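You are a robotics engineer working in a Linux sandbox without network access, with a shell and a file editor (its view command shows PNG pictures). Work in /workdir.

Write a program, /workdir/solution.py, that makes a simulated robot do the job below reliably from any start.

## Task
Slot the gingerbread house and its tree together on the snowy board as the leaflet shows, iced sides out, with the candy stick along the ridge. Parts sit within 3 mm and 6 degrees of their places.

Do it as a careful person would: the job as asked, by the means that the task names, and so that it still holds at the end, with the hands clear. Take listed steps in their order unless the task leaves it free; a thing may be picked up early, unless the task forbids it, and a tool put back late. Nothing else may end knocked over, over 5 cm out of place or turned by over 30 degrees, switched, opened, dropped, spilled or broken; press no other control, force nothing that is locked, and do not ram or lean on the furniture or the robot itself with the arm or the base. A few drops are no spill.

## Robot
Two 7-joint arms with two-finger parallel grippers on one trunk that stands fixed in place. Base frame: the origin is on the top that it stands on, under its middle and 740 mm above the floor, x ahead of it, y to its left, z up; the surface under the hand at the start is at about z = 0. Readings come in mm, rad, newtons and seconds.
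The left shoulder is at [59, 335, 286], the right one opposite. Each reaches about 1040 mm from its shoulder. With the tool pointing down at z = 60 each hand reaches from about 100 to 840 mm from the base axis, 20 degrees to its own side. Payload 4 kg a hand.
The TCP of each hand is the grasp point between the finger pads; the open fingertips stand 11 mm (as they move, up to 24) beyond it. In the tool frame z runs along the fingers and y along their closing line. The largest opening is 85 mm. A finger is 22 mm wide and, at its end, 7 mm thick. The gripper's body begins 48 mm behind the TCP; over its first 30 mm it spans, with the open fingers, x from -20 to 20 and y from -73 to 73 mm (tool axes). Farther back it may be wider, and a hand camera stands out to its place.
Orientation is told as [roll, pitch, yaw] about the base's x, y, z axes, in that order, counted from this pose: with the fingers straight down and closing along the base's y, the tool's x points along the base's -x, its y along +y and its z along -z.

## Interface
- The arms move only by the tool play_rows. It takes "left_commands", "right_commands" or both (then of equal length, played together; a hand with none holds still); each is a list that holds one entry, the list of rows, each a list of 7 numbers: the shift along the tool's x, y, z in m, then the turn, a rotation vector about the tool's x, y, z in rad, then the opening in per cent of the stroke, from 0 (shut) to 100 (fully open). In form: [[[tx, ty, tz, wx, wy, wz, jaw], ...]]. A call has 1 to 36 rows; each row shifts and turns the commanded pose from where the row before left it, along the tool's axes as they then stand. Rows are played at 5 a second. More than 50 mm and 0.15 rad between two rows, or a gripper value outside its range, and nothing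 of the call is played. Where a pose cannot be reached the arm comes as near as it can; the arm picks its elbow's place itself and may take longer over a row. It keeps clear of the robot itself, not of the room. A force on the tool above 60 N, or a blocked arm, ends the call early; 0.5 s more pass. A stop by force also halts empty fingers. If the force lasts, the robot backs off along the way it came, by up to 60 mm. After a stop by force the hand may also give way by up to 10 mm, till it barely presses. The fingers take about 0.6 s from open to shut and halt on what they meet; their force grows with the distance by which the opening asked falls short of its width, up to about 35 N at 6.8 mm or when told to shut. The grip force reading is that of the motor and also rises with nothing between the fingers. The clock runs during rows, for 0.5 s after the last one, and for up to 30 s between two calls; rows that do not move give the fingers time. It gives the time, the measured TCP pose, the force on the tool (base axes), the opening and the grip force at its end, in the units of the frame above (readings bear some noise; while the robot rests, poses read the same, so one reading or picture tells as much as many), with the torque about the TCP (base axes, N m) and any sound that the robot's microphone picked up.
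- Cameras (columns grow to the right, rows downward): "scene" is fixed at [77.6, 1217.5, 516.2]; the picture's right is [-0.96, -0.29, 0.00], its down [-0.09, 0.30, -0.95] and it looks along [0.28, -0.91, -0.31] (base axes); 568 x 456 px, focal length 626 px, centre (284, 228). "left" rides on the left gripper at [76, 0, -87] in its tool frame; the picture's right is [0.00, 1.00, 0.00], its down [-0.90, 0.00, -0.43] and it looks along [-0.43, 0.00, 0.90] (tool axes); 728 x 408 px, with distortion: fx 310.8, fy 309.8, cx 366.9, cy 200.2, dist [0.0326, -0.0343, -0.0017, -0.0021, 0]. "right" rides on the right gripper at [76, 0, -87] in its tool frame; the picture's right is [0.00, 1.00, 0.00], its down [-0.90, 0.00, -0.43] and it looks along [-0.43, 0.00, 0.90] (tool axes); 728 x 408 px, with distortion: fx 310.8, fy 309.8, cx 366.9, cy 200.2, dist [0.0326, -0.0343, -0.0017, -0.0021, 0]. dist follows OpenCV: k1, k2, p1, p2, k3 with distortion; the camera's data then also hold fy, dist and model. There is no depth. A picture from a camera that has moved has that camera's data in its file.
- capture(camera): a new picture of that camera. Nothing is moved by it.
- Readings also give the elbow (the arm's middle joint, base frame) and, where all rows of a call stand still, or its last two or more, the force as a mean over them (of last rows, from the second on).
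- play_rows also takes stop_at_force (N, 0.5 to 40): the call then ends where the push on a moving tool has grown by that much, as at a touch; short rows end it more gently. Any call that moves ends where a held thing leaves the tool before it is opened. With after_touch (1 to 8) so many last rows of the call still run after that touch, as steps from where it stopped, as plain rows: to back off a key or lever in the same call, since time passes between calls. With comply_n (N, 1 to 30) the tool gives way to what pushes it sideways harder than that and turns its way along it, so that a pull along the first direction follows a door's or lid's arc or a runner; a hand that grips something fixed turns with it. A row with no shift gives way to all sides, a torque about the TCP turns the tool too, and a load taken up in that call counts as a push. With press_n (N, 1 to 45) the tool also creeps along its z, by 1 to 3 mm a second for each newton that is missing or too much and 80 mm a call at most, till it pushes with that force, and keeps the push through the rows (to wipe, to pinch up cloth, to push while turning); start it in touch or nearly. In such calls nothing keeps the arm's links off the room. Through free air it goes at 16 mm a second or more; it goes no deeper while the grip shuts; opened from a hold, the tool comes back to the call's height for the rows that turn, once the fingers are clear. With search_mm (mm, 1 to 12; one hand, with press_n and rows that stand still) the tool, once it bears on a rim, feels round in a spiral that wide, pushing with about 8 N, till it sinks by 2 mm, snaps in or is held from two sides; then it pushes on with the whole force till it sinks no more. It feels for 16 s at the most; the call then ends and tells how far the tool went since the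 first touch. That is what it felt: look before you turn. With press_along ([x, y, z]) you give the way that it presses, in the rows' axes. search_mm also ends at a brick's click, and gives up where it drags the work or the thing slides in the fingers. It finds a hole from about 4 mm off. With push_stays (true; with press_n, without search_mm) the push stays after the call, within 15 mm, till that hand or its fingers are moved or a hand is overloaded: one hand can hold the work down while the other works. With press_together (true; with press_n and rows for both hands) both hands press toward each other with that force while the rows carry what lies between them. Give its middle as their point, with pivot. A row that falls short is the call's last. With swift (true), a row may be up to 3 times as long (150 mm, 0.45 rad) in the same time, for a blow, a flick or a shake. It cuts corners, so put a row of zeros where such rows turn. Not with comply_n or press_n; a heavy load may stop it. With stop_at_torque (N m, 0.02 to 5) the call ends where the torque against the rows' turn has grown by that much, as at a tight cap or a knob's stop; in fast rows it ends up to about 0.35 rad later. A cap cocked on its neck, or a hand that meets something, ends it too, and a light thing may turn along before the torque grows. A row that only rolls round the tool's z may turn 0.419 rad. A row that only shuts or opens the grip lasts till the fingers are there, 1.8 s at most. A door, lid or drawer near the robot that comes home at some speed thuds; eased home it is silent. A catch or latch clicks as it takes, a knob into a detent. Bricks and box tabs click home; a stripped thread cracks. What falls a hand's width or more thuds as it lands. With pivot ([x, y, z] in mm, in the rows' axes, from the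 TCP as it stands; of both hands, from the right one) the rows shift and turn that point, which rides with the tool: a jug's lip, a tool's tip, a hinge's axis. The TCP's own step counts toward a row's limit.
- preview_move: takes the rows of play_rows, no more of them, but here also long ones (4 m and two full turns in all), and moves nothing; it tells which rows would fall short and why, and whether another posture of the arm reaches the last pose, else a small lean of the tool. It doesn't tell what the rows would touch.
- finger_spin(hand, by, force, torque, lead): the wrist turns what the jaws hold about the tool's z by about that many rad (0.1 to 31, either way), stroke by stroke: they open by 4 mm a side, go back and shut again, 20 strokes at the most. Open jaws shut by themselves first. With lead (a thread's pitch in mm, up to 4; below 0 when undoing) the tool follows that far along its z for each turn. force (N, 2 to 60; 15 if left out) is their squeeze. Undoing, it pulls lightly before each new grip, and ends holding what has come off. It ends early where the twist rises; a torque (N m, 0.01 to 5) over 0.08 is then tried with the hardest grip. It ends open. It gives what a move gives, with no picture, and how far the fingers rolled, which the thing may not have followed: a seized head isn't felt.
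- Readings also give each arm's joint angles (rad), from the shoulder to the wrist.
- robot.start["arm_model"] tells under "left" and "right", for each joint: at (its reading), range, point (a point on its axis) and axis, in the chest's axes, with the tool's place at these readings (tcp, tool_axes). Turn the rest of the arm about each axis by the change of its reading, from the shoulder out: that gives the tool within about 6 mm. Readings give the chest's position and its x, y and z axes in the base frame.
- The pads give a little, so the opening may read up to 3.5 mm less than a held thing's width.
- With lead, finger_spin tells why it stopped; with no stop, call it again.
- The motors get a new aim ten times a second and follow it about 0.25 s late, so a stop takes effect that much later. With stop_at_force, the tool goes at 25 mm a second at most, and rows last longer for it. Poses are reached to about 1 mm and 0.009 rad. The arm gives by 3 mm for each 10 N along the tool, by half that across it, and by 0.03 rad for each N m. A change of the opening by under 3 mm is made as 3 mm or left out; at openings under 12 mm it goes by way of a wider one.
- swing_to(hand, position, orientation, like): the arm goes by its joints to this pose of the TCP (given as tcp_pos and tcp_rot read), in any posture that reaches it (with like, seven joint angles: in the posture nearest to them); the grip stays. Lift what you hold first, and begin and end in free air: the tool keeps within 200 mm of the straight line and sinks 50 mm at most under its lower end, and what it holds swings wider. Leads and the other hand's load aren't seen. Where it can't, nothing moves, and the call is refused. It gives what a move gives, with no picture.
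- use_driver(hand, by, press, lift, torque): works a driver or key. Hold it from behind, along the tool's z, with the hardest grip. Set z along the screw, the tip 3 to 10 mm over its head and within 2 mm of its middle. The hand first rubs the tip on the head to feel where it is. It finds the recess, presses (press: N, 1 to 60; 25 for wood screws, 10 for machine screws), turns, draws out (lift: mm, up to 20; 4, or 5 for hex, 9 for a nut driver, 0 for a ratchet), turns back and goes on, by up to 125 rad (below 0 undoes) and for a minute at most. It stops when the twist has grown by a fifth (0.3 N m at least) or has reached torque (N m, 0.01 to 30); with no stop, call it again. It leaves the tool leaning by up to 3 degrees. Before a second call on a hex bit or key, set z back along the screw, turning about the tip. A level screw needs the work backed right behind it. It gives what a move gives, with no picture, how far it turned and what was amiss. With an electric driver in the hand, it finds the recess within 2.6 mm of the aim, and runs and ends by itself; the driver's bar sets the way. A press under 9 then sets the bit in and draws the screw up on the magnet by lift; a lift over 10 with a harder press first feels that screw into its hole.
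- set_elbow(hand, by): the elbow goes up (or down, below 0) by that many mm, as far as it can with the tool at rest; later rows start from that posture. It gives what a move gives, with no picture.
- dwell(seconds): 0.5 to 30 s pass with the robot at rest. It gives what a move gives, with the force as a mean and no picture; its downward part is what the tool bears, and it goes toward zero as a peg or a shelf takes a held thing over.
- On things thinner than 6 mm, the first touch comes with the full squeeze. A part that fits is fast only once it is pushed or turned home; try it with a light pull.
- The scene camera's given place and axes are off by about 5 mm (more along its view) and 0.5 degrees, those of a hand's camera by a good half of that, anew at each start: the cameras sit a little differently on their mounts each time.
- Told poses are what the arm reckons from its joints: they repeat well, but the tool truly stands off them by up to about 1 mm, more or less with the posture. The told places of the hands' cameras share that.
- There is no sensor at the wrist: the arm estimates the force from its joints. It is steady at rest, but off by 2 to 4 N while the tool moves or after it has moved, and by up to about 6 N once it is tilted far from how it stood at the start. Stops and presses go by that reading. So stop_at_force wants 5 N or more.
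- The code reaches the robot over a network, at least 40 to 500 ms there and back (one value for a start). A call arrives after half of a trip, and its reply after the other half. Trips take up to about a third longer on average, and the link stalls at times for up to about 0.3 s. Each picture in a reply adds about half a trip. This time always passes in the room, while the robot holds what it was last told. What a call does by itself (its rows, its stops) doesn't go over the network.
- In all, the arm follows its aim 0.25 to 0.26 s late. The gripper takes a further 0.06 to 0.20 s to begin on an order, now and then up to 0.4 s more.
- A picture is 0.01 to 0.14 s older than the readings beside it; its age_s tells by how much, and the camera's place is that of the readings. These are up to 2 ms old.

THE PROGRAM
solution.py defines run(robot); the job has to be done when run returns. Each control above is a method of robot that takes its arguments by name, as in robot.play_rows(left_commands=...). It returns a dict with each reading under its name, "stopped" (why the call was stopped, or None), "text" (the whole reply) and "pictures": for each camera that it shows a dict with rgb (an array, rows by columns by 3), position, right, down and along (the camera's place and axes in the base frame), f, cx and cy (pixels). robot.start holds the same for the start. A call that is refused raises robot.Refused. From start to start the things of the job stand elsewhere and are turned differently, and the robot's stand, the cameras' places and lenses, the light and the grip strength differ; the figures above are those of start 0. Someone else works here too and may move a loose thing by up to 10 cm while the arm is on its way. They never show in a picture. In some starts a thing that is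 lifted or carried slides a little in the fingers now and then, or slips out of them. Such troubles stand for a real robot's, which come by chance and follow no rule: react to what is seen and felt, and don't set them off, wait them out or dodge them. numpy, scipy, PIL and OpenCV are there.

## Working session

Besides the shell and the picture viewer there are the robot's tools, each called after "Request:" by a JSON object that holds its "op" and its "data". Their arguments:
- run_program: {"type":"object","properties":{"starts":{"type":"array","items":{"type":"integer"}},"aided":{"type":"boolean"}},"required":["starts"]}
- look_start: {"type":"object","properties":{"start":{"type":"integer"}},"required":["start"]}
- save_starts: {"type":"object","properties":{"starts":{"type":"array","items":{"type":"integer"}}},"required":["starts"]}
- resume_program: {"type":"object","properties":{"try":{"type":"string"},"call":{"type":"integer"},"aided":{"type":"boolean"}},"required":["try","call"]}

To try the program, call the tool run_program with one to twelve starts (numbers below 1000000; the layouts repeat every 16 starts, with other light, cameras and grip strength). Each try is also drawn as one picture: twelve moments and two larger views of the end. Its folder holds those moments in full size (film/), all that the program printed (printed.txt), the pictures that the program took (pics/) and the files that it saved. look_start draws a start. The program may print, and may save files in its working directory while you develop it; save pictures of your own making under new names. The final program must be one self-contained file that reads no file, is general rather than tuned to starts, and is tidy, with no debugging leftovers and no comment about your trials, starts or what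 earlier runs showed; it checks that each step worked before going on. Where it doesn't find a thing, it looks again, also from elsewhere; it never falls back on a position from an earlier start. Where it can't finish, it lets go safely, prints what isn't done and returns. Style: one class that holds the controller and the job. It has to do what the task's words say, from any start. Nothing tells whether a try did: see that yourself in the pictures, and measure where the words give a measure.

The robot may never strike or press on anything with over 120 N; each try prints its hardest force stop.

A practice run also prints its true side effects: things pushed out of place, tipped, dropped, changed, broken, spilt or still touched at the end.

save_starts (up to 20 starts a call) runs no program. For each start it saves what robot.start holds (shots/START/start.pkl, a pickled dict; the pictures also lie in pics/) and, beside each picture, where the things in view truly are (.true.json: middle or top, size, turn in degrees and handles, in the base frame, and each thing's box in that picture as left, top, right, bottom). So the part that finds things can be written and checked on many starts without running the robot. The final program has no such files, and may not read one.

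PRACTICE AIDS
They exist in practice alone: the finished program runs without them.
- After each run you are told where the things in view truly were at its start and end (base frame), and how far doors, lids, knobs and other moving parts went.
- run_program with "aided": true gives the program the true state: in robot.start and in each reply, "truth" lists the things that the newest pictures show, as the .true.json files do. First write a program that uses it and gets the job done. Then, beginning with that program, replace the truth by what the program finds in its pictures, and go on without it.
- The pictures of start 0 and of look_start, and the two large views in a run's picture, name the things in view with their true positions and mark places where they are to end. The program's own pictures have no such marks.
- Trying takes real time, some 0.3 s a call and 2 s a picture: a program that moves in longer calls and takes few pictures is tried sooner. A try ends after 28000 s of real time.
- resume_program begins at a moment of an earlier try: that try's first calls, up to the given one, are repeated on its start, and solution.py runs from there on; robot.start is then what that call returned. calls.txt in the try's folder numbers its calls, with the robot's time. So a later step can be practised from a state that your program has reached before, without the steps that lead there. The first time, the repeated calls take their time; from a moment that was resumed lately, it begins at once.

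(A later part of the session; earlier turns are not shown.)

```bash
cd /workdir && sed -n 301,522p src/e_class.py
```

```text
        first = tool_coordinates(self.aim[hand])
        ends = self.windings(first, tool_coordinates(goal))
        last = ends[np.argmin(self.rehearse(hand, np.array([[first, end] for end in ends]), [10]))]
        span = last - first
        count = int(max(norm(span[:2]) / ROW_SHIFT, norm(span[3:]) / ROW_TURN)) + 1
        fine = tool_poses(first + span * np.linspace(0, 1, 3 * count + 1)[:, None])
        need = np.maximum(self.clear_heights(hand, fine), np.minimum(height, self.ceiling(hand, fine)))
        need = np.maximum(need, np.minimum(fine[:, 2, 3], self.ceiling(hand, fine)))
        need = np.minimum(np.maximum.accumulate(need), np.maximum.accumulate(need[::-1])[::-1])
        need = np.maximum(need, np.maximum(np.r_[need[1:], 0], np.r_[0, need[:-1]]) - 8)
        poses = [at_height(pose, z) for pose, z in zip(fine[::3], need[::3])]
        if need[0] < first[2] + 10:
            poses = poses[1:]
        if need[-1] < last[2] + 10:
            poses = poses[:-1]
        return [(pose, None, ROW_SHIFT + 1.5) for pose in poses + [goal]]

    def travel(self, hand, goal, opening=None):
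        """Moves through free air, if need be by way of another posture; tells whether the hand got there."""
        for last_try in (False, True):
            steps = self.route(hand, goal, OVER_ALL * (hand in self.parked))
            self.parked.discard(hand)
            steps[0] = (steps[0][0], opening, steps[0][2])
            if self.play({hand: steps}) or not self.now["stopped"] and self.play({hand: [(goal, None, ROW_SHIFT)]}):
                return True
            margins = self.arms[hand].limits[:, 1] - abs(self.joints(hand))
            if last_try or self.now["stopped"] or margins[::2].min() > 0.1:
                return False
            self.unwind(hand, goal)

    def parking(self, hand):
        """The steps to the hand's place of rest, where it keeps its heading relative to the arm."""
        shoulder, here = self.arms[hand].shoulder, tool_coordinates(self.aim[hand])
        bearings = [np.arctan2(*(np.array(spot[:2]) - shoulder[:2])[::-1]) for spot in (here, PARKED[hand])]
        heading = here[5] + wrap(bearings[1] - bearings[0])
        return self.route(hand, tool_poses(np.r_[PARKED[hand], 0, 0, heading]), height=OVER_ALL)

    def make_way_for(self, hand):
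        other = OTHER[hand]
        if other not in self.parked:
            self.play({other: self.parking(other)})
            self.parked.add(other)

    def is_wound_up(self, hand, goal):
        """Whether the arm would reach a pose badly from the posture that it is in."""
        here, joints = tool_coordinates(self.aim[hand]), self.joints(hand)
        direct = np.array([[here, self.windings(here, tool_coordinates(goal))[0]]])
        return self.rehearse(hand, direct, [10])[0] >= 14 or (joints[1] <= 0 and abs(joints[0]) >= 1.5)

    def unwind(self, hand, goal):
        """Swings the arm, high up, into an easy posture over a pose."""
        arm, here = self.arms[hand], tool_coordinates(self.aim[hand])
        top = min(OVER_ALL + 60, self.ceiling(hand, self.aim[hand]))
        self.play({hand: [(at_height(self.aim[hand], max(top, here[2])), None, ROW_SHIFT)]})
        goal = self.within_reach(hand, at_height(goal, OVER_ALL + 60))
        seeds = np.array([(base, 0.3, 0, 1.6, 0, 1.3, roll) for base in (-2, -1, 0, 1, 2) for roll in (-2, 0, 2)])
        goals = np.tile(goal, (len(seeds), 1, 1))
        joints, miss, points = follow(arm, seeds, goals, 30)
        cost = self.strain(hand, joints, points, goals) + 5000 * miss + 10 * abs(joints[:, 2])
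        try:
            self.now = self.robot.swing_to(
                hand=hand, position=goal[:3, 3].tolist(),
                orientation=Rotation.from_matrix((goal @ DOWN)[:3, :3]).as_euler("xyz").tolist(),
                like=np.clip(joints[np.argmin(cost)], *arm.limits.T).tolist())
        except self.robot.Refused:
            return
        self.aim[hand] = self.tool(hand)

    # ------------------------------------------------------------------------------ planning

    def obstacles(self, part):
        """Shapes and poses of the trays, of the board's fittings and of all things but one."""
        found = [(SHAPES[thing.kind][:2], thing.pose) for thing in self.besides(part)] + [(FITTINGS, self.board.pose)]
        stands = {kind: self.stands[kind] + [other.pose for other in self.loose(kind) if not has_fallen(other)]
                  for kind in PLATES}
        for kind, tray in TRAYS.items():
            for tree in stands[kind][-1:]:
                for gable in stands["gable"]:
                    x, y, _ = apply(inverse(tree), gable[:3, 3])
                    if np.hypot(x, abs(y) - 80) < 15:
                        found.append((tray, on_table(tree @ turn(Z * np.pi * (y < 0)))))
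        return found

    def gap(self, points, part):
        """How far points lie from the table and from the obstacles on it."""
        return np.min([distance_to(shape, pose, points) for shape, pose in self.obstacles(part)
                       if norm(pose[:3, 3] - points[0]) < 350] + [points[:, 2]], 0)

    def hand_gaps(self, part, pose, grips):
        """For each grip on a part at a pose, the least room that the hand has, open or shut."""
        centres, radii = [], []
        for grip in grips:
            balls = np.vstack([hand_balls(grip.opening), hand_balls(grip.width)[:4]])
            for lead in [np.eye(4)] + grip.lead[:-6:6]:
                centres.append(apply(pose @ grip.pose @ lead, balls[:, :3]))
                radii.append(balls[:, 3])
        return (self.gap(np.vstack(centres), part) - np.concatenate(radii)).reshape(len(grips), -1).min(1)

    def relief(self, part):
        """Two functions: the height of the obstacles at points near a part, and whether a point is amid them."""
        origin = middle_of(part)[:2] - 300
        heights = np.zeros((600, 600), np.float32)
        hulls = [apply(shift(*-origin) @ pose, solid.hull) for shape, pose in self.obstacles(part) for solid in shape]
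        for hull in sorted(hulls, key=lambda hull: hull[:, 2].max()):
            cv2.fillConvexPoly(heights, cv2.convexHull(hull[:, :2].round().astype(np.int32)), hull[:, 2].max())
        outline = cv2.convexHull(np.vstack(hulls + [(300, 300, 0)])[:, :2].astype(np.float32))
        return (lambda points: heights[tuple((points[:, :2] - origin).round().astype(int).T[::-1])],
                lambda point: cv2.pointPolygonTest(outline, (point[:2] - origin).tolist(), True) > -20)

    def nominal(self, kind, place):
        return self.board.pose @ PLACES[kind][place]

    def open_places(self, kind):
        taken = [part.place for part in self.parts if part.kind == kind]
        return [index for index in range(len(PLACES[kind])) if index not in taken]

    def plans(self, hand, part, grips, targets):
        """For each target that it can be done for, the easiest way for a hand to take a part there."""
        here, plans, paths = tool_coordinates(self.aim[hand]), [], []
        grips = [altered(grip, cost=grip.cost + 10 * max(2.5 - room, 0) * has_fallen(part))
                 for grip, room in zip(grips, self.hand_gaps(part, part.pose, grips)) if room > -1.5]
        for grip in sorted(grips, key=lambda grip: grip.cost)[:60]:
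            for target in targets:
                pick, put = part.pose @ grip.pose, target.pose @ grip.pose
                if all(self.ceiling(hand, pose) > pose[2, 3] for pose in (pick, put)):
                    cost = grip.cost + target.cost + 6 * (hand in self.parked) + 5 * (part.kind == "roof" and put[2, 0] < 0)
                    for there in self.windings(here, tool_coordinates(pick)):
                        for home in self.windings(there, tool_coordinates(put)):
                            up = [np.r_[spot[:2], spot[2] + 100, spot[3:]] for spot in (there, home)]
                            paths.append([here, up[0], there, up[0], up[1], home])
                            plans.append(altered(target, hand=hand, part=part, grip=grip, ends=(pick, put), cost=cost))
        for plan, cost in zip(plans, self.rehearse(hand, np.array(paths), [6, 1, 1, 6, 1]) if plans else []):
            plan.cost += cost
        best = {}
        for plan in sorted(plans, key=lambda plan: plan.cost):
            if plan.place not in best and plan.cost < 400 and self.hand_gaps(part, plan.pose, [plan.grip]) > -1.5:
                best[plan.place] = plan
        return list(best.values())

    def is_due(self, kind):
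        return kind not in COMES_AFTER or not self.open_places(COMES_AFTER[kind])

    def targets(self, part):
        """The places that a part can go to now; a fallen plate that has none goes back to its holder."""
        kind, targets = part.kind, []
        fallen = [other for other in self.loose() if has_fallen(other) and other is not part]
        for place in self.open_places(kind) if self.is_due(kind) else []:
            pose = self.nominal(kind, place)
            rim = apply(pose, SHAPES[kind][0].edges[:, 0])
            if all(distance_to(SHAPES[other.kind], other.pose, rim).min() > 1 for other in fallen):
                targets += [Record(action=self.fetch, place=place, way=way, pose=pose @ way, cost=0)
                            for way in EITHER_WAY[kind]]
        if not targets and has_fallen(part) and kind in PLATES:
            targets = [Record(action=self.fetch, place=None, pose=pose, cost=0) for pose in self.stands[kind]
                       if all(norm((other.pose - pose)[:3, 3]) > 20 for other in self.besides(part))][-1:]
        return targets

    def direct_plan(self, parts):
        """The easiest way to take one of these parts to a place, minding the part after it."""
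        plans = [plan for hand in HANDS for part in parts
                 for plan in self.plans(hand, part, face_grips(part), self.targets(part))]

        def with_next(plan):
            rest = [other.cost for other in plans if other.part is not plan.part and other.place != plan.place]
            return plan.cost + 0.95 * min(rest, default=500)

        return min(plans, key=with_next, default=None)

    def relay_plan(self, plate):
        """The easiest way to take a flat plate by its edges and hold it out to the other hand."""
        face, plans = turn(Z * np.pi * (plate.pose[2, 1] < 0)), []
        for hand, side in zip(HANDS, (0, np.pi)):
            pose = MEETING @ turn(Z * side) @ turn(X * np.pi / 4) @ face @ shift(*-MIDDLE[plate.kind])
            plans += self.plans(hand, plate, edge_grips(plate), [Record(action=self.relay, place=None, pose=pose, cost=0)])
        return cheapest(plans)

    def pinch_room(self, plate, pose):
        """The room for the best pinch on a flat plate at a pose; below 0 if it is hemmed in or out of reach."""
        grips = edge_grips(plate)
        picks = np.array([pose @ grip.pose for grip in grips])
        spare = np.max([self.ceiling(hand, picks) for hand in HANDS], 0) - picks[:, 2, 3] - 40
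        return np.minimum(self.hand_gaps(plate, pose, grips) + 0.5, spare / 5).max()

    def pushes(self, plate, way, fingers):
        """Lengths by which a flat plate can be pushed, with costs: low if it can be pinched there and nearby."""
        relief, amid = self.relief(plate)
        tips, lacks = apply(fingers, hand_balls(4.0)[:4, :3]), [100]
        for count, pose in enumerate(slides(plate, way, relief)):
            if (relief(tips + way * STEP * count) > tips[:, 2] - 3).any() or not amid(apply(pose, MIDDLE[plate.kind])):
                break
            if count % 2:
                room = self.pinch_room(plate, pose)
                lacks.append(count / 2 if room > 0 else 100 - 4 * room - count / 2)
        lacks.append(100)
        return [(STEP * (2 * k - 1), lacks[k] + (lacks[k - 1] + lacks[k + 1]) / 5) for k in range(2, len(lacks) - 1)]

    def shove_plan(self, plate):
        """The easiest way to push a flat plate to where it can be pinched, or to lay down one that stands badly."""
        plans = []
        for angle in np.arange(0, 360, 30 if lies_flat(plate) else 180) * DEG:
            way = apply(turn(Z * angle), unit(plate.pose[:3, 2 if lies_flat(plate) else 1] * [1, 1, 0]))
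            grips = touches(plate, way)
            if lies_flat(plate):
                pushes = self.pushes(plate, way, plate.pose @ grips[0].pose)
            else:
                rim = apply(plate.pose, SHAPES[plate.kind][0].edges[::4, 0])
                pushes = [(30, -min(self.gap(rim[rim[:, 2] > 30] + way * 30, plate).min(initial=20), 20))]
            targets = [Record(action=self.shove, place=None, pose=shift(*way * (length + 7)) @ plate.pose, cost=cost)
                       for length, cost in pushes]
            plans += [plan for hand in HANDS for plan in self.plans(hand, plate, grips, targets)]
        return cheapest(plans)

    def choose(self, kind):
        """A plan for a loose part of this kind; one that has fallen goes first, as it may be in the way."""
        fallen = [part for part in self.loose(kind) if has_fallen(part)]
        plan = self.direct_plan(fallen)
        for plate in fallen * (kind in PLATES):
            ways = [self.relay_plan, self.shove_plan] if lies_flat(plate) else [self.shove_plan]
            for way in ways[::-1] if plate.hemmed_in else ways:
                plan = plan or way(plate)
        return plan or self.direct_plan(self.loose(kind))
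```

```bash
cd /workdir && cat src/f_job.py
```

```text
    # ------------------------------------------------------------------------------ looking

    def wait(self, seconds=0.5):
        self.now = self.robot.dwell(seconds=seconds)

    def look(self, *hands):
        """New views from these hands, once they are at rest."""
        self.wait()
        return [make_view(self.robot.capture(camera=hand)["pictures"][hand], hand, self.tool(hand),
                          self.mounts[hand], self.now[hand + "_opening"]) for hand in hands]

    def placed(self, kind=None):
        return [part for part in self.parts if part.place is not None and kind in (None, part.kind)]

    def loose(self, kind=None):
        return [part for part in self.parts if part.place is None and kind in (None, part.kind)]

    def board_at(self, views, pose, spread):
        """The board fitted to the views from a pose on, with the mounts of cameras not yet calibrated."""
        move = pose @ inverse(self.board.pose)
        others = [altered(part, pose=move @ part.pose) for part in self.placed()] + [self.held] * bool(self.held)
        board = altered(self.board, pose=pose)
        mounts = {view.hand: self.mounts[view.hand] for view in views if view.hand not in self.calibrated}
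        fit(views, board, spread, others, (5, 3) if spread is UNMOVED else (10, 5, 3, 3), mounts)
        return board, mounts

    def follow_board(self, views):
        """Updates the pose of the board with all that stands on it; tells whether the views show it."""
        before = self.board.pose
        board, mounts = self.board_at(views, before, UNMOVED if len(views) == 1 else ON_TABLE)
        if board.support < 0.85:
            bar = max(0.8, board.support + 0.15)
            for pose in [before] + guesses("board", views, [self.held] * bool(self.held), fallen=False):
                pose = on_table(pose) @ turn(Z * np.pi * (pose[:3, 0] @ before[:3, 0] < 0))
                other, own_mounts = self.board_at(views, pose, ON_TABLE)
                if other.shown > 120 and other.support > bar and norm((other.pose - before)[:3, 3]) < 140:
                    board, mounts, bar = other, own_mounts, other.support
        if not is_seen(board):
            return False
        self.mounts.update(mounts)
        self.board.pose, self.board.support = on_table(board.pose), board.support
        for part in self.placed():
            part.pose = self.board.pose @ inverse(before) @ part.pose
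        for view in views:
            view.pose = view.tool @ self.mounts[view.hand]
        return True

    def besides(self, part):
        return [other for other in self.things() if other is not part]

    def take_stock(self, views, thorough=False):
        """Checks the loose parts against the views and seeks the rest; tells whether all is known."""
        if self.board is None:
            for board in find(["board"], views, []):
                board.pose = on_table(board.pose)
                if right_way_round(views, board, []):
                    self.board = board
        if self.board is None:
            return False
        self.follow_board(views)
        for part in self.loose():
            probe = altered(part)
            if measure(views, probe, part.spread, self.besides(part)):
                if not has_fallen(part) or mismatch(part.kind, part.pose, probe.pose) > 7:
                    part.pose = probe.pose
            elif probe.shown > 60:
                self.forget(part, upset=has_fallen(part))
        self.parts += find([kind for kind in self.missing() if kind not in self.upset], views, self.things())
        if self.upset or thorough:
            self.parts += find(self.missing(), views, self.things(), fallen=True)
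        for part in self.loose():
            self.lay_on_top(part)
            part.facing_known = part.facing_known or right_way_round(views, part, self.besides(part))
            for place in self.open_places(part.kind):
                if part.facing_known and self.is_home(part, place):
                    self.settle(part, place)
        self.upset &= set(self.missing())
        return not self.missing() and all(part.facing_known for part in self.parts)

    def lay_on_top(self, part):
        """Raises a fallen part by as much as it seems to have sunk into what it lies on."""
        if has_fallen(part):
            sunk = -self.gap(apply(part.pose, HULLS[part.kind]), part).min()
            part.pose = shift(z=np.clip(sunk, 0, 3)) @ part.pose

    def is_home(self, part, place):
        """Whether a part rests on its seats at a place, upright and the right way round."""
        seats = np.array([SEATS[part.kind]]) * [(1, 1, 1), (-1, -1, 1)]
        for way in EITHER_WAY[part.kind]:
            miss = inverse(self.nominal(part.kind, place) @ way) @ part.pose
            upright = part.kind == "candy" or miss[2, 2] > np.cos(6 * DEG)
            if upright and (abs(apply(miss, seats) - seats) < LEEWAY[part.kind]).all():
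                return True
        return False

    def settle(self, part, place):
        part.place, part.pose, part.spread = place, self.nominal(part.kind, place), NEAR_PLACE

    def probe(self, views, part, spread, reaches):
        """A copy of a placed part, fitted to the views; one that may lean in its rails is tried leaning, too."""
        leans = (0, -9, 9, -19, 19) if part.kind in ("wall", "short tree") else (0,)
        probes = [altered(part, pose=part.pose @ turn(X * lean * DEG), bonus=0.04 * (lean == 0)) for lean in leans]
        for probe in probes:
            measure(views, probe, spread, self.besides(part), reaches)
        return max(probes, key=lambda probe: probe.support + probe.bonus)

    def sits(self, views, part):
        """Whether the views show a placed part where it belongs."""
        probe = self.probe(views, part, IN_PLACE[part.kind], (6, 3, 3))
        part.support = probe.support
        return is_seen(probe) and self.is_home(probe, part.place)

    def inspect(self, views, part):
        """Judges a placed part: one that is seen off its place counts as loose, one that is gone is forgotten."""
        if self.sits(views, part):
            return
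        probe = self.probe(views, part, NEAR_PLACE, (12, 5, 3))
        if is_seen(probe):
            if not self.is_home(probe, part.place):
                part.pose, part.place = probe.pose, None
        elif probe.shown > 60 and max(part.support, probe.support) < 0.35:
            self.forget(part, upset=True)

    def forget(self, part, upset):
        self.parts = [other for other in self.parts if other is not part]
        if upset:
            self.upset.add(part.kind)

    def missing(self):
        return [kind for kind in PLACES
                for _ in PLACES[kind][sum(part.kind == kind for part in self.parts):]]

    def survey(self):
        """Looks over the table, from as many stations as it takes to know where everything is."""
        views = []
        for count, (x, y, lean) in enumerate(STATIONS, 1):
            steps = {}
            for hand in sorted(HANDS, key=lambda hand: hand in self.parked):
                spot = shift(x, y + (200 if hand == "left" else -200), OVER_ALL)
                poses = [[spot @ turn(Z * heading) @ turn(Y * lean * DEG) @ DOWN] for heading in (0, -0.4, 0.4)]
                goal = self.easiest(hand, poses)[0]
                if count == 1 and self.is_wound_up(hand, goal):
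                    self.unwind(hand, goal)
                steps[hand] = self.route(hand, goal, height=OVER_ALL)
                steps[hand][-1] = (goal, 85.0, ROW_SHIFT + 1.5)
                if self.parked and hand not in self.parked:
                    self.play({hand: steps.pop(hand)})
            self.play(steps)
            self.parked.clear()
            views += self.look(*HANDS)
            if count > 1 and self.take_stock(views, thorough=count > 3):
                return

    def look_round(self, hand, spot, heights=(195, 240, 195)):
        """Views of a spot of the table from several sides, one from each of these heights."""
        tours = []
        for first in np.arange(8) * np.pi / 4:
            for step in (85 * DEG, -85 * DEG):
                poses = tool_poses(np.array([np.r_[spot[:2], 0, 0, 0, first + k * step] for k in range(len(heights))]))
                levels = np.maximum(heights, self.clear_heights(hand, poses))
                tours.append([self.within_reach(hand, at_height(pose, z)) for pose, z in zip(poses, levels)])
        views = []
        for pose in self.easiest(hand, tours):
            self.travel(hand, pose, None if self.held else 85.0)
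            views += self.look(hand)
        return views

    def calibrate(self, hand):
        """Learns from the board how the hand's camera sits."""
        if hand not in self.calibrated:
            self.make_way_for(hand)
            self.mounts[hand] = self.told_mounts[hand]
            views = self.look_round(hand, self.board.pose[:, 3], (240, 100, 240, 100))
            if self.follow_board(views) and (self.placed() or right_way_round(views, self.board, [])):
                self.calibrated.add(hand)
        return hand in self.calibrated

    # ------------------------------------------------------------------------------ taking

    def hover(self, hand, pose, height):
        """The pose backed off along the fingers to that height, or as far as the arm reaches."""
        backs = np.linspace(max(height - pose[2, 3], 0) / max(-pose[2, 2], 0.6), 0, 20)
        poses = np.array([pose @ shift(z=-back) for back in backs])
        return poses[np.argmax(self.ceiling(hand, poses) > poses[:, 2, 3])]

    def close_in(self, hand, part, grip):
        """Comes down over a part, and measures it from several sides on the way."""
        heights, opening = apply(part.pose, HULLS[part.kind])[:, 2], grip.opening
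        high = self.hover(hand, part.pose @ grip.pose, max(195, heights.max() + 78))
        fallen = has_fallen(part)
        sides = [self.within_reach(hand, high @ turn(Z * angle) @ shift(45 * fallen)) for angle in (-0.9, 0.9)]
        tours = [sides, sides[::-1]] if fallen else [[side] for side in sides]
        views, probe, others = [], altered(part), self.besides(part)
        for pose in self.easiest(hand, [tour + [high] for tour in tours])[:-1]:
            self.travel(hand, pose, opening)
            views += self.look(hand)
        if not measure(views, probe, part.spread, others) or norm(middle_of(probe) - middle_of(part)) > 14:
            return False
        part.pose = probe.pose
        self.travel(hand, self.hover(hand, part.pose @ grip.pose, max(heights.max() + TIP + 14, 85)))
        last = self.look(hand)
        if not measure(views + last, part, part.spread, others, (6, 3, 3)):
            return False
        self.lay_on_top(part)
        probe.pose = part.pose
        part.facing_known = right_way_round(views + last, part, others) or part.facing_known
        if not part.facing_known or part.pose[:3, 1] @ probe.pose[:3, 1] < 0:
            return False
        fit(last, probe, [0.01] * 3 + [1e-4] * 3, others, (3,))
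        return probe.shown < 30 or probe.support > 0.35

    def squeeze(self, hand, grip):
        """Shuts the fingers a little farther each time till they feel a part: a hard grip dents it."""
        here, width = self.aim[hand], grip.width
        for under, enough in SQUEEZES:
            self.play({hand: [(here, min(width + 4, grip.opening), 5), (here, width - under, 5), (here, None, 5)]})
            if self.now[hand + "_opening"] > width + 1 or self.now[hand + "_grip_force"] < enough:
                self.wait()
            if self.now[hand + "_grip_force"] >= enough:
                return self.now[hand + "_opening"] < width + 2.5
        return False

    def holds(self, hand):
        return self.now[hand + "_grip_force"] > 0.9

    def let_go(self, hand, opening):
        """Opens the fingers where they are, and draws them back."""
        here, self.held = self.aim[hand], None
        self.play({hand: [(here, opening, 5), (here, None, 5)]})
        for _ in range(4):
            if self.now[hand + "_opening"] > opening - 3:
                break
            self.wait()
        self.play({hand: [(here @ shift(z=-30), None, 15), (shift(z=20) @ here @ shift(z=-45), None, 30)]})

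    def take(self, plan):
        hand, part, grip = plan.hand, plan.part, plan.grip
        if not self.close_in(hand, part, grip) or self.hand_gaps(part, part.pose, [grip]) < -2.5:
            return False
        if not has_fallen(part):
            self.stands[part.kind].append(part.pose)
        steps = [(part.pose @ grip.pose, None, 5)]
        if grip.lead:
            path = [part.pose @ grip.pose @ lead for lead in grip.lead]
            steps = [(shift(z=20) @ path[0], None, 10)] + [(pose, None, 3) for pose in path]
        self.play({hand: steps}, stop_at_force=8)
        short = norm(difference(steps[-1][0], self.tool(hand))[:3])
        if short > (10 if grip.lead else 4) or not self.squeeze(hand, grip):
            self.let_go(hand, grip.opening)
            return False
        part.in_hand = inverse(grip.pose) if grip.lead else inverse(self.tool(hand)) @ part.pose
        part.in_hand[1, 3] -= apply(part.in_hand, apply(grip.pose, 15 * Z))[1]
        part.as_taken, self.held = part.in_hand, part
        return True

    def fetch(self, plan):
        return self.take(plan) and self.put(plan)

    def relay(self, plan):
        """Lifts a flat plate by its edges and passes it to the other hand, which puts it in place."""
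        giver, part = plan.hand, plan.part
        part.hemmed_in = True
        if not self.take(plan):
            return False
        lay = part.pose
        self.play({giver: [(shift(z=30) @ self.aim[giver], None, 6)]})
        if self.holds(giver):
            self.travel(giver, plan.pose @ inverse(part.in_hand))
        grips = [altered(grip, pose=shift(-plan.grip.pose[0, 3]) @ grip.pose)
                 for grip in standard_grips(part.kind) if not grip.cost]
        for _ in range(3):
            self.held = part
            if not self.look_at_load(giver):
                self.held, part.pose = None, lay
                return False
            self.held = None
            onward = cheapest(self.plans(OTHER[giver], part, grips, self.targets(part)))
            if onward and self.take(onward):
                self.let_go(giver, plan.grip.opening)
                self.make_way_for(onward.hand)
                self.held = part
                return self.put(onward)
        self.make_way_for(giver)
        self.held = part
        self.put_back(plan, lay)
        return False

    def shove(self, plan):
        """Pushes a flat plate into the open, or lays down one that stands on a side edge."""
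        hand, (start, end) = plan.hand, plan.ends
        self.travel(hand, shift(z=25) @ start, plan.grip.opening)
        self.play({hand: [(start, None, 3), (end, None, 5)]}, stop_at_force=6)
        self.play({hand: [(shift(z=40) @ self.aim[hand], None, 20)]})
        self.forget(plan.part, upset=True)
        return False

    # ------------------------------------------------------------------------------ putting

    def look_at_load(self, hand):
        """New views, with the held part measured in them; none if the part is gone."""
        part, views = self.held, self.look(hand)
        tool, tries = self.tool(hand), []
        for slide in (0,) if part.kind in PLATES else (0, 4, 8):
            tries.append(Record(kind=part.kind, pose=shift(z=-slide) @ tool @ part.as_taken))
            fit(views, tries[-1], IN_HAND[part.kind])
            tries[-1].support -= slide / 200
        best = max(tries, key=lambda one: one.support)
        part.support = best.support
        if best.support > 0.3:
            if part.kind == "candy":
                read_ends(views, best)
            part.in_hand = inverse(tool) @ best.pose
        part.pose = tool @ part.in_hand
        return views if best.support > 0.6 or self.holds(hand) else []

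    def home(self, plan):
        return self.nominal(plan.part.kind, plan.place) @ plan.way

    def draw_out(self, hand):
        """Lifts the held part a little, straight out of where it stands."""
        way = self.held.pose[:3, 2] if self.held.pose[2, 2] > 0.7 else Z
        self.play({hand: [(shift(*way * 22) @ self.aim[hand], None, 11)]})

    def bring(self, plan, must_see_board):
        """Carries the held part to just short of its place, watching it and the board."""
        hand, part = plan.hand, plan.part
        top = max([apply(other.pose, HULLS[other.kind])[:, 2].max() for other in self.placed()], default=0)
        for over in (True, False):
            home = self.home(plan)
            goal = home @ shift(z=CONTACTS[part.kind][0] + 13)
            if over:
                goal = shift(z=max(top + 14 - apply(goal, HULLS[part.kind])[:, 2].min(), 25)) @ goal
            self.travel(hand, goal @ inverse(steered(part)))
            seen = [] if self.now["stopped"] else self.look_at_load(hand)
            if not seen or not (self.follow_board(seen) or not (over and must_see_board)):
                return False
            if norm(difference(home, self.home(plan))[:3]) > 4:
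                return False
        return True

    def slot_in(self, plan, aside):
        """Slides the held part home, slowly where it may catch, and stops when it meets a push."""
        hand, part = plan.hand, plan.part
        contacts, home, end = CONTACTS[part.kind], self.home(plan), -2.0
        if part.kind == "candy":                 # the fingertips under it would meet the roofs
            end = max(-apply(inverse(part.in_hand), np.array([(-11, 0, TIP), (11, 0, TIP)]))[:, 2].min() - 1, 0)

        way, levels = SHUFFLES.get(part.kind, (X, ()))
        legs = [(short, 1.4 * (-1) ** short, 1.6) for short in levels]
        legs += [(contacts[0] + 10, 0, 5)] * 2 + [(5 if part.kind in SHUFFLES else 3, 0, 5), (end, 0, 2)]
        for contact in contacts:
            legs += [(contact + 3, 0, 5), (max(contact - 3, end), 0, 3)]
        self.play({hand: [(home @ shift(*Z * short + Y * aside + way * swing) @ inverse(steered(part)), None, stride)
                          for short, swing, stride in sorted(legs, reverse=True) if short >= end]}, stop_at_force=7)
        views = self.look_at_load(hand)
        if not views:
            return False
        self.follow_board(views)
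        miss = inverse(self.home(plan)) @ part.pose
        short = miss[2, 3] + abs(miss[2, :2] @ SEATS[part.kind][:2]) * (part.kind == "roof")
        return norm(miss[:2, 3]) < 5 and short < {"roof": 4.5, "candy": end + 6}.get(part.kind, 7)

    def put(self, plan):
        """Brings the held part to its place, in several attempts if need be, and lets it go there."""
        hand, part = plan.hand, plan.part
        if plan.place is None:
            self.put_back(plan, plan.pose)
            part.spread = AS_IT_CAME
            return False
        for attempt, aside in enumerate((0, 0, 1.7, -1.7, 0)):
            self.draw_out(hand)
            board_known = attempt > 0 and self.follow_board(self.look_round(hand, self.board.pose[:, 3]))
            if self.holds(hand) and self.bring(plan, not board_known) and self.slot_in(plan, aside):
                break
            if not self.holds(hand):
                return False
        else:
            self.put_back(plan, ([self.home(plan)] + self.stands[part.kind])[-1])
            return False
        self.let_go(hand, plan.grip.opening)
        self.settle(part, plan.place)
        return self.check(hand, part)

    def put_back(self, plan, pose):
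        """Sets the held part down where it has stood before."""
        hand, part = plan.hand, plan.part
        self.draw_out(hand)
        down = pose @ inverse(part.in_hand)
        self.travel(hand, shift(z=25) @ down)
        self.play({hand: [(down, None, 3)]}, stop_at_force=7)
        part.pose = self.tool(hand) @ part.in_hand
        self.let_go(hand, plan.grip.opening)

    def check(self, hand, part):
        """Looks at a part just placed from the side, and from all round unless it plainly sits."""
        middle = middle_of(part)
        heading = np.arctan2(part.pose[1, 0], part.pose[0, 0])
        sides = [[tool_poses(np.r_[middle[:2], 175, 0, 0, heading + angle]) @ shift({"roof": 0, "candy": -45}.get(part.kind, 50))]
                 for angle in (-1.3, 1.3, np.pi - 1.3, np.pi + 1.3)]
        self.travel(hand, self.within_reach(hand, self.easiest(hand, sides)[0]), 60.0)
        views = self.look(hand)
        if not (self.follow_board(views) and self.sits(views, part)):
            self.review(hand, middle, [part])
        return any(other is part for other in self.placed())

    def review(self, hand, spot, parts):
        """Looks round a spot, and judges those of these placed parts that are near; tells whether all is known."""
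        views = self.look_round(hand, spot)
        self.take_stock(views)
        if self.follow_board(views):
            for part in parts:
                if norm(middle_of(part)[:2] - spot[:2]) < 150:
                    self.inspect(views, part)
        return not self.missing() or self.take_stock(views)

    def uppermost(self):
        """The placed parts that no other part has come on top of."""
        covered = [COMES_AFTER.get(part.kind) for part in self.placed()]
        return [part for part in self.placed() if part.kind not in covered]

    # ------------------------------------------------------------------------------ the whole

    def next_plan(self):
        for kind in PLACES:
            plan = self.failures[kind] < 10 and self.choose(kind)
            if plan:
                return plan
        return None

    def undone(self):
        return [kind for kind in PLACES for _ in self.open_places(kind)]

    def carry_out(self, plan):
        """Acts on a plan; if its part is not in place after that, finds out how things stand."""
        part = plan.part
        ready = all(self.calibrate(hand) for hand in [OTHER[plan.hand]] * (plan.action == self.relay) + [plan.hand])
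        self.make_way_for(plan.hand)
        done = ready and plan.action(plan)
        if self.held:                            # it has slipped out of the fingers
            self.held = None
            self.forget(part, upset=True)
        if not done:
            self.failures[part.kind] += 1
            hand = self.working_hand()
            if not self.review(hand, self.aim[hand][:3, 3], self.uppermost()):
                self.survey()

    def working_hand(self):
        """The hand that is nearer to the board, with the other one out of its way."""
        hand = min(HANDS, key=lambda hand: (hand in self.parked, norm((self.aim[hand] - self.board.pose)[:2, 3])))
        self.make_way_for(hand)
        return hand

    def build(self):
        self.survey()
        for _ in range(2):
            while self.board and (plan := self.next_plan()):
                self.carry_out(plan)
            if not self.undone():
                self.review(self.working_hand(), self.board.pose[:3, 3], self.uppermost())
            if not self.undone():
                break
            self.survey()
        for hand in HANDS:
            self.make_way_for(hand)
        print("Not in place: " + ", ".join(self.undone()) if self.undone() else "The house and its tree are built.")


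def run(robot):
    HouseBuilder(robot).build()
```

```bash
cd /workdir && ./build.sh dev/logged.py dev/drop2.py && tail -2 solution.py && cp -r src /tmp/src_029 && cat /tmp/tf.py && cat /tmp/ed.py && cat dev/show.py && cat dev/score.py
```

```text
        finally: print(' '.join(s.story))
DROP_KINDS=['wall','wall','short tree','tall tree']; SKIP=['gable','roof','candy']; SEED=0
import sys,re
# compact trace: only fallen parts in the stock
run=sys.argv[1]; a=int(sys.argv[2]); b=int(sys.argv[3]); skip=sys.argv[4:] ; last=None
for l in open(f'/workdir/runs/{run}/trace.txt'):
    w=l.split()
    if not w: continue
    n=w[1] if w[0]=='!' else w[0]
    if n.isdigit(): cur=int(n)
    else: cur=locals().get('cur',0)
    if not a<=cur<=b or (len(w)>2 and w[2] in skip+['calibrate']): continue
    l=l.rstrip().replace(', ',',').replace('-0.0','0').replace('0.0,','0,')
    if len(w)>2 and w[2]=='take_stock':
        p=l.split(';'); l=f"{w[0]} stock"+''.join(x.split('missing')[0] for x in p if re.search(r'F( |$)',x.split('missing')[0]) and 'False' not in x)+' miss'+l.split('missing')[1]
    l=re.sub(r'the force on the tool changed.*','force',l); l=re.sub(r'^(\d+) [\d.]+ ',r'\1 ',l)
    if 'out of reach' in l: l='   ! reach '+l.split('(row')[-1].split(':')[-1][:24]
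    if l!=last: print(l[:150])
    last=l
def sub(path, old, new, count=1):
    s=open(path).read()
    assert old in s, (path, old[:60])
    open(path,'w').write(s.replace(old,new,count))
def cut(path, start, end, new):
    s=open(path).read(); i=s.index(start); j=s.index(end,i)
    open(path,'w').write(s[:i]+new+s[j:])
a='src/a_head.py'; b='src/b_shapes.py'; e='src/e_class.py'; f='src/f_job.py'; c='src/c_search.py'; v='src/c_vision.py'; d='src/d_arm.py'
# show.py run call[:x0,y0,x1,y1[:scale]] ... [-m]  -> /tmp/v.png ; -m draws the model as it was believed
import sys,pickle,cv2,numpy as np
sys.path.insert(0,'/workdir/dev')
from data import load,true_things,shots
import os
S=load('a_head','b_shapes','c_vision','c_search','d_arm','e_class',*[f[:-3] for f in sorted(os.listdir('/workdir/src')) if f[0]>'e' and f.endswith('.py')])
np.set_printoptions(precision=2,suppress=True,linewidth=170)
def logs(r): return pickle.load(open(f'/workdir/runs/{r}/log.pkl','rb'))
def V(l,mount=None):
    p=dict(l['pic']); p['rgb']=cv2.imdecode(p['rgb'],1)
    v=S.make_view(p,l['hand'],l['tool'],l['mount'] if mount is None else mount,l['opening']); v.rgb=p['rgb']; return v
def things(l):
    T=[S.Record(**t) for t in l['things']]
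    if l['held']: h=S.Record(**l['held']); h.pose=l['tool']@h.in_hand; T.append(h)
    return T
def draw(v,things,scale=2,crop=None,gain=1):
    im=cv2.resize(v.rgb,None,fx=scale,fy=scale,interpolation=cv2.INTER_CUBIC)
    im=(255*(im/255.)**(1/gain)).astype(np.uint8)
    for t in things:
        e=S.visible_edges(v,t,[o for o in things if o is not t])
        if not len(e): continue
        p=(S.project(v,S.apply(t.pose,e[:,:3]))[0]+.5)*scale-.5
        for q,k in zip(p,e[:,9]): cv2.circle(im,tuple((q*16).round().astype(int).tolist()),14,{1:(0,255,255),0:(255,255,0),-1:(0,0,255)}[int(k)],-1,cv2.LINE_AA,4)
    if crop: im=im[crop[1]*scale:crop[3]*scale,crop[0]*scale:crop[2]*scale]
    return im
def sheet(ims,cols=2,name='/tmp/v.png'):
    h=max(i.shape[0] for i in ims); w=max(i.shape[1] for i in ims)
    ims=[np.pad(i,((0,h-i.shape[0]),(0,w-i.shape[1]),(0,0))) for i in ims]; cols=min(cols,len(ims))
    ims+=[ims[0]*0]*(-len(ims)%cols)
    cv2.imwrite(name,np.vstack([np.hstack(ims[i:i+cols]) for i in range(0,len(ims),cols)])[...,::-1])
if __name__=='__main__':
    ims=[]
    for a in sys.argv[1:]:
        if '_start' in a: L=logs(a); continue
        if a=='-m': continue
        a=a.split(':'); l=[l for l in L if l['call']<=int(a[0])][-1]
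        ims.append(draw(V(l),things(l) if '-m' in sys.argv else [],int(a[2]) if len(a)>2 else 1,list(map(int,a[1].split(','))) if len(a)>1 else None,1.3))
    sheet(ims)
# true offsets of the parts from their places at the end of aided runs
import sys; sys.path.insert(0,'/workdir/dev')
from show import *
def final(r):
    L=logs(r); T={}
    for l in L:
        for k in set(t['name'] for t in l['truth']):
            own=[t for t in l['truth'] if t['name']==k]
            if len(own)>=len(T.get(k,[])): T[k]=own
    T=true_things(S,[t for o in T.values() for t in o]); B=[t for t in T if t.kind=='board'][0].pose; out=[]
    for t in T:
        if t.kind=='board': continue
        m=np.array(t.t['centre']); ds=[S.apply(S.inverse(B@P),m)-S.MIDDLE[t.kind] for P in S.PLACES[t.kind]]
        i=int(np.argmin(S.norm(np.array(ds)))); out.append((t.kind,i,ds[i]))
    return sorted(out,key=lambda o:(list(S.PLACES).index(o[0]),o[1]))
if __name__=='__main__':
    A={}
    for r in sys.argv[1:]:
        F=final(r); print(r,' '.join(f"{k[0]}{i}:{S.norm(d):.1f}" for k,i,d in F))
        for k,i,d in F:
            if S.norm(d)<4: A.setdefault((k,i),[]).append(d)
    for k,d in A.items(): print(k,len(d),np.mean(d,0),np.std(d,0))
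```

Request:
{"op": "run_program", "data": {"starts": [4,5,6,7], "aided": true}}

```text
start 4: the program ran to its end; ended at 854 s after 482 calls; force stops 0; side effects: none; picture: runs/029_start4/film.png
truly, at the start (base frame, mm): snowy cake board middle [482.0, 9.0, 11.0], turned 36.0 degrees; gingerbread side wall middle [663.0, -144.0, 38.0], turned 131.0 degrees; gingerbread gable middle [545.0, -245.0, 62.0], turned 131.0 degrees; gingerbread roof middle [719.0, -270.0, 18.0], turned 131.0 degrees; short biscuit tree middle [606.0, -193.0, 40.0], turned 131.0 degrees; gingerbread side wall middle [361.0, 206.0, 38.0], turned 134.0 degrees; gingerbread gable middle [248.0, 99.0, 62.0], turned 134.0 degrees; gingerbread roof middle [208.0, 259.0, 18.0], turned -39.0 degrees; tall biscuit tree middle [306.0, 154.0, 51.0], turned 134.0 degrees; candy stick middle [152.0, 194.0, 25.0], turned -137.0 degrees; gingerbread leaflet middle [280.0, -233.0, 133.0], turned 136.0 degrees; second gingerbread board middle [261.0, 194.0, 12.0], turned 134.0 degrees; first gingerbread board middle [641.0, -242.0, 10.0], turned 131.0 degrees
truly, at the end (base frame, mm): snowy cake board middle [482.0, 8.0, 11.0], turned 36.0 degrees; gingerbread side wall middle [417.0, -39.0, 44.0], turned -54.0 degrees; gingerbread gable middle [545.0, -245.0, 62.0], turned 131.0 degrees; gingerbread roof middle [719.0, -270.0, 18.0], turned 131.0 degrees; short biscuit tree middle [577.0, 28.0, 46.0], turned 126.0 degrees; gingerbread side wall middle [490.0, 14.0, 44.0], turned 126.0 degrees; gingerbread gable middle [248.0, 99.0, 62.0], turned 134.0 degrees; gingerbread roof middle [208.0, 259.0, 18.0], turned -39.0 degrees; tall biscuit tree middle [577.0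, 29.0, 57.0], turned 36.0 degrees; candy stick middle [152.0, 194.0, 25.0], turned -136.0 degrees; gingerbread leaflet middle [280.0, -233.0, 133.0], turned 136.0 degrees
Not in place: gable, gable, roof, roof, candy
| wall: relay@44/90 shove@98/89 relay@110/90 OK | wall: fetch@198/0 OK | short tree: relay@245/90 OK | tall tree: relay@313/82 shove@334/82 relay@346/83 shove@367/82 relay@379/82 shove@400/82 relay@412/82 OK

start 5: the program ran to its end; ended at 790 s after 482 calls; force stops 0; side effects: none; picture: runs/029_start5/film.png
truly, at the start (base frame, mm): snowy cake board middle [464.0, -13.0, 11.0], turned -9.0 degrees; gingerbread side wall middle [485.0, -260.0, 38.0], turned 90.0 degrees; gingerbread gable middle [330.0, -260.0, 62.0], turned 90.0 degrees; gingerbread roof middle [495.0, -404.0, 18.0], turned 164.0 degrees; short biscuit tree middle [410.0, -260.0, 40.0], turned 90.0 degrees; gingerbread side wall middle [485.0, 210.0, 38.0], turned 90.0 degrees; gingerbread gable middle [330.0, 210.0, 62.0], turned 90.0 degrees; gingerbread roof middle [445.0, 342.0, 18.0], turned 90.0 degrees; tall biscuit tree middle [410.0, 210.0, 51.0], turned 90.0 degrees; candy stick middle [325.0, 345.0, 25.0], turned 179.0 degrees; first gingerbread board middle [405.0, -320.0, 10.0], turned 90.0 degrees; second gingerbread board middle [405.0, 270.0, 12.0], turned 90.0 degrees; gingerbread leaflet middle [170.0, -9.0, 133.0], turned 90.0 degrees
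truly, at the end (base frame, mm): snowy cake board middle [464.0, -15.0, 11.0], turned -9.0 degrees; gingerbread side wall middle [474.0, -17.0, 44.0], turned 81.0 degrees; gingerbread gable middle [330.0, -260.0, 62.0], turned 90.0 degrees; gingerbread roof middle [495.0, -404.0, 18.0], turned 164.0 degrees; short biscuit tree middle [546.0, -67.0, 46.0], turned 81.0 degrees; gingerbread side wall middle [386.0, -2.0, 44.0], turned -99.0 degrees; gingerbread gable middle [330.0, 210.0, 62.0], turned 90.0 degrees; gingerbread roof middle [445.0, 342.0, 18.0], turned 90.0 degrees; tall biscuit tree middle [546.0, -67.0, 57.0], turned 171.0 degrees; candy stick middle [325.0, 345.0, 25.0], turned -179.0 degrees; first gingerbread board middle [405.0, -320.0, 10.0], turned 90.0 degrees
Not in place: gable, gable, roof, roof, candy
| wall: fetch@56/3 OK | wall: relay@103/71 shove@143/72 relay@155/76 shove@176/77 relay@188/79 shove@209/77 relay@221/78 OK | short tree: fetch@302/0 OK | tall tree: fetch@349/14 OK shove@375/89 shove@387/88 shove@399/90 relay@411/90 OK

start 6: the program ran to its end; ended at 763 s after 406 calls; force stops 0; side effects: none; picture: runs/029_start6/film.png
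truly, at the start (base frame, mm): snowy cake board middle [473.0, 10.0, 11.0], turned 131.0 degrees; gingerbread side wall middle [668.0, -129.0, 38.0], turned 135.0 degrees; gingerbread gable middle [559.0, -239.0, 62.0], turned 135.0 degrees; gingerbread roof middle [778.0, -214.0, 18.0], turned -48.0 degrees; short biscuit tree middle [616.0, -182.0, 40.0], turned 135.0 degrees; gingerbread side wall middle [336.0, 209.0, 38.0], turned 135.0 degrees; gingerbread gable middle [226.0, 99.0, 62.0], turned 135.0 degrees; gingerbread roof middle [201.0, 276.0, 18.0], turned -121.0 degrees; tall biscuit tree middle [283.0, 156.0, 51.0], turned 135.0 degrees; candy stick middle [127.0, 191.0, 25.0], turned -135.0 degrees; gingerbread leaflet middle [262.0, -223.0, 133.0], turned 137.0 degrees; first gingerbread board middle [655.0, -228.0, 10.0], turned 135.0 degrees; second gingerbread board middle [237.0, 194.0, 12.0], turned 135.0 degrees
truly, at the end (base frame, mm): snowy cake board middle [474.0, 9.0, 11.0], turned 131.0 degrees; gingerbread side wall middle [525.0, -52.0, 44.0], turned 41.0 degrees; gingerbread gable middle [559.0, -239.0, 62.0], turned 135.0 degrees; gingerbread roof middle [778.0, -214.0, 18.0], turned -48.0 degrees; short biscuit tree middle [447.0, 103.0, 46.0], turned 40.0 degrees; gingerbread side wall middle [468.0, 17.0, 44.0], turned -140.0 degrees; gingerbread gable middle [226.0, 99.0, 62.0], turned 135.0 degrees; gingerbread roof middle [201.0, 276.0, 18.0], turned -121.0 degrees; tall biscuit tree middle [447.0, 103.0, 57.0], turned 130.0 degrees; candy stick middle [127.0, 191.0, 25.0], turned -134.0 degrees; gingerbread leaflet middle [262.0, -223.0, 133.0], turned 137.0 degrees
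Not in place: gable, gable, roof, roof, candy
| wall: fetch@46/0 fetch@64/0 OK | wall: relay@121/94 OK | short tree: shove@212/97 relay@224/100 OK shove@279/89 relay@291/105 OK | tall tree: fetch@358/0 OK

start 7: the program ran to its end; ended at 794 s after 476 calls; force stops 0; side effects: none; picture: runs/029_start7/film.png
truly, at the start (base frame, mm): snowy cake board middle [511.0, -18.0, 11.0], turned 127.0 degrees; gingerbread side wall middle [704.0, -159.0, 38.0], turned 135.0 degrees; gingerbread gable middle [594.0, -269.0, 62.0], turned 135.0 degrees; gingerbread roof middle [769.0, -281.0, 18.0], turned 135.0 degrees; short biscuit tree middle [651.0, -212.0, 40.0], turned 135.0 degrees; gingerbread side wall middle [371.0, 173.0, 38.0], turned 135.0 degrees; gingerbread gable middle [262.0, 64.0, 62.0], turned 135.0 degrees; gingerbread roof middle [235.0, 263.0, 18.0], turned -142.0 degrees; tall biscuit tree middle [318.0, 120.0, 51.0], turned 135.0 degrees; candy stick middle [163.0, 156.0, 25.0], turned -135.0 degrees; gingerbread leaflet middle [284.0, -241.0, 133.0], turned 135.0 degrees; second gingerbread board middle [272.0, 159.0, 12.0], turned 135.0 degrees; first gingerbread board middle [689.0, -258.0, 10.0], turned 135.0 degrees
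truly, at the end (base frame, mm): snowy cake board middle [511.0, -18.0, 11.0], turned 127.0 degrees; gingerbread side wall middle [505.0, -10.0, 44.0], turned -144.0 degrees; gingerbread gable middle [594.0, -269.0, 62.0], turned 135.0 degrees; gingerbread roof middle [769.0, -281.0, 18.0], turned 135.0 degrees; short biscuit tree middle [490.0, 76.0, 46.0], turned 37.0 degrees; gingerbread side wall middle [558.0, -83.0, 44.0], turned 37.0 degrees; gingerbread gable middle [262.0, 64.0, 62.0], turned 135.0 degrees; gingerbread roof middle [235.0, 263.0, 18.0], turned -141.0 degrees; tall biscuit tree middle [490.0, 77.0, 57.0], turned -53.0 degrees; candy stick middle [163.0, 156.0, 25.0], turned -134.0 degrees; gingerbread leaflet middle [284.0, -241.0, 133.0], turned 135.0 degrees
Not in place: gable, gable, roof, roof, candy
| wall: shove@42/108 relay@54/91 OK | wall: relay@140/100 shove@169/100 relay@181/103 shove@218/103 relay@230/93 OK | short tree: relay@304/95 OK | tall tree: relay@376/89 shove@397/90 relay@409/90 OK
```

```bash
cd /workdir && python3 /tmp/tf.py 029_start4 40 130 look_at_load bring | head -60; echo; python3 /tmp/tf.py 029_start4 305 440 look_at_load bring | head -70
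```

```text
44 stock wall s0.98 err[0,-0.3,-0.6] tilt90F  miss []
44 next_plan  wall right place None cost 25 grip [22.0,16.7,30,-89.5,0,0]
67 close_in True wall s0.98 err[-0.2,-0.4,-0.8] tilt90
77 squeeze True 59.6 1.7N
77 take True right wall f[-1.2,0,1.4]
89 relay False
98 stock wall s0.86 err[0.4,-0.3,-1.2] tilt90F  miss []
98 next_plan  wall right place None cost 4 grip [69.0,24.0,28.7,-88.7,-5.9,-175.3]
101 shove False [13.8,-17.2,0.0]
110 stock wall s0.99 err[0.3,-0.4,-0.7] tilt90F  miss []
110 next_plan  wall right place None cost 26 grip [22.0,16.7,30,-89.5,0,0]
119 close_in True wall s0.99 err[0.5,-0.2,-1.0] tilt90

313 stock tall tree s0.98 err[-0.8,-0.8,-0.2] tilt82F  miss []
313 next_plan  tall tree left place None cost 26 grip [0,-16.7,10.5,89.5,0,-89.5]
322 close_in True tall tree s0.98 err[-0.8,0.1,-0.6] tilt82
   ! 323 566.2 stopped in row 13 (left hand): force
325 take False left tall tree f[2.1,0.5,-0.5]
325 relay False
334 stock tall tree s0.98 err[-0.8,0.1,-0.6] tilt82F  miss []
334 next_plan  tall tree left place None cost 4 grip [35.2,-21.6,33.9,81.8,-1.0,88.8]
337 shove False [-14.9,-16.2,0.0]
346 stock tall tree s0.94 err[0.1,-2.3,-0.5] tilt82F  miss []
346 next_plan  tall tree left place None cost 28 grip [0,-16.7,5.0,89.5,0,-89.5]
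355 close_in True tall tree s0.97 err[-0.4,-1.3,-0.6] tilt82
   ! 356 623.0 stopped in row 13 (left hand): force
358 take False left tall tree f[0.8,0.4,0.6]
358 relay False
367 stock tall tree s0.97 err[-0.4,-1.3,-0.6] tilt82F  miss []
367 next_plan  tall tree left place None cost 4 grip [35.3,-22.2,34.0,81.8,-0.8,89.0]
370 shove False [-18.1,-12.5,0.0]
379 stock tall tree s0.96 err[-0.4,2.2,-0.5] tilt82F  miss []
379 next_plan  tall tree left place None cost 31 grip [0,16.7,10.5,-89.5,0,89.5]
388 close_in True tall tree s0.97 err[0.1,1.6,-0.2] tilt82
   ! 389 683.6 stopped in row 13 (left hand): force
391 take False left tall tree f[2.0,-0.3,0.3]
391 relay False
400 stock tall tree s0.97 err[0.1,1.6,-0.2] tilt82F  miss []
400 next_plan  tall tree left place None cost 4 grip [-34.9,21.8,33.9,-81.6,2.1,-91.0]
403 shove False [-17.9,-12.8,0.0]
412 stock tall tree s0.95 err[0.2,2.5,0.2] tilt82F  miss []
412 next_plan  tall tree left place None cost 32 grip [0,19.0,32.0,-89.5,0,89.5]
421 close_in True tall tree s0.96 err[0.8,1.0,0.2] tilt82
424 squeeze True 49.2 2.5N
424 take True left tall tree f[0.7,-0.7,3.0]
437 close_in True tall tree s0.81 err[-1.5,-0.2,1.3] tilt45
```

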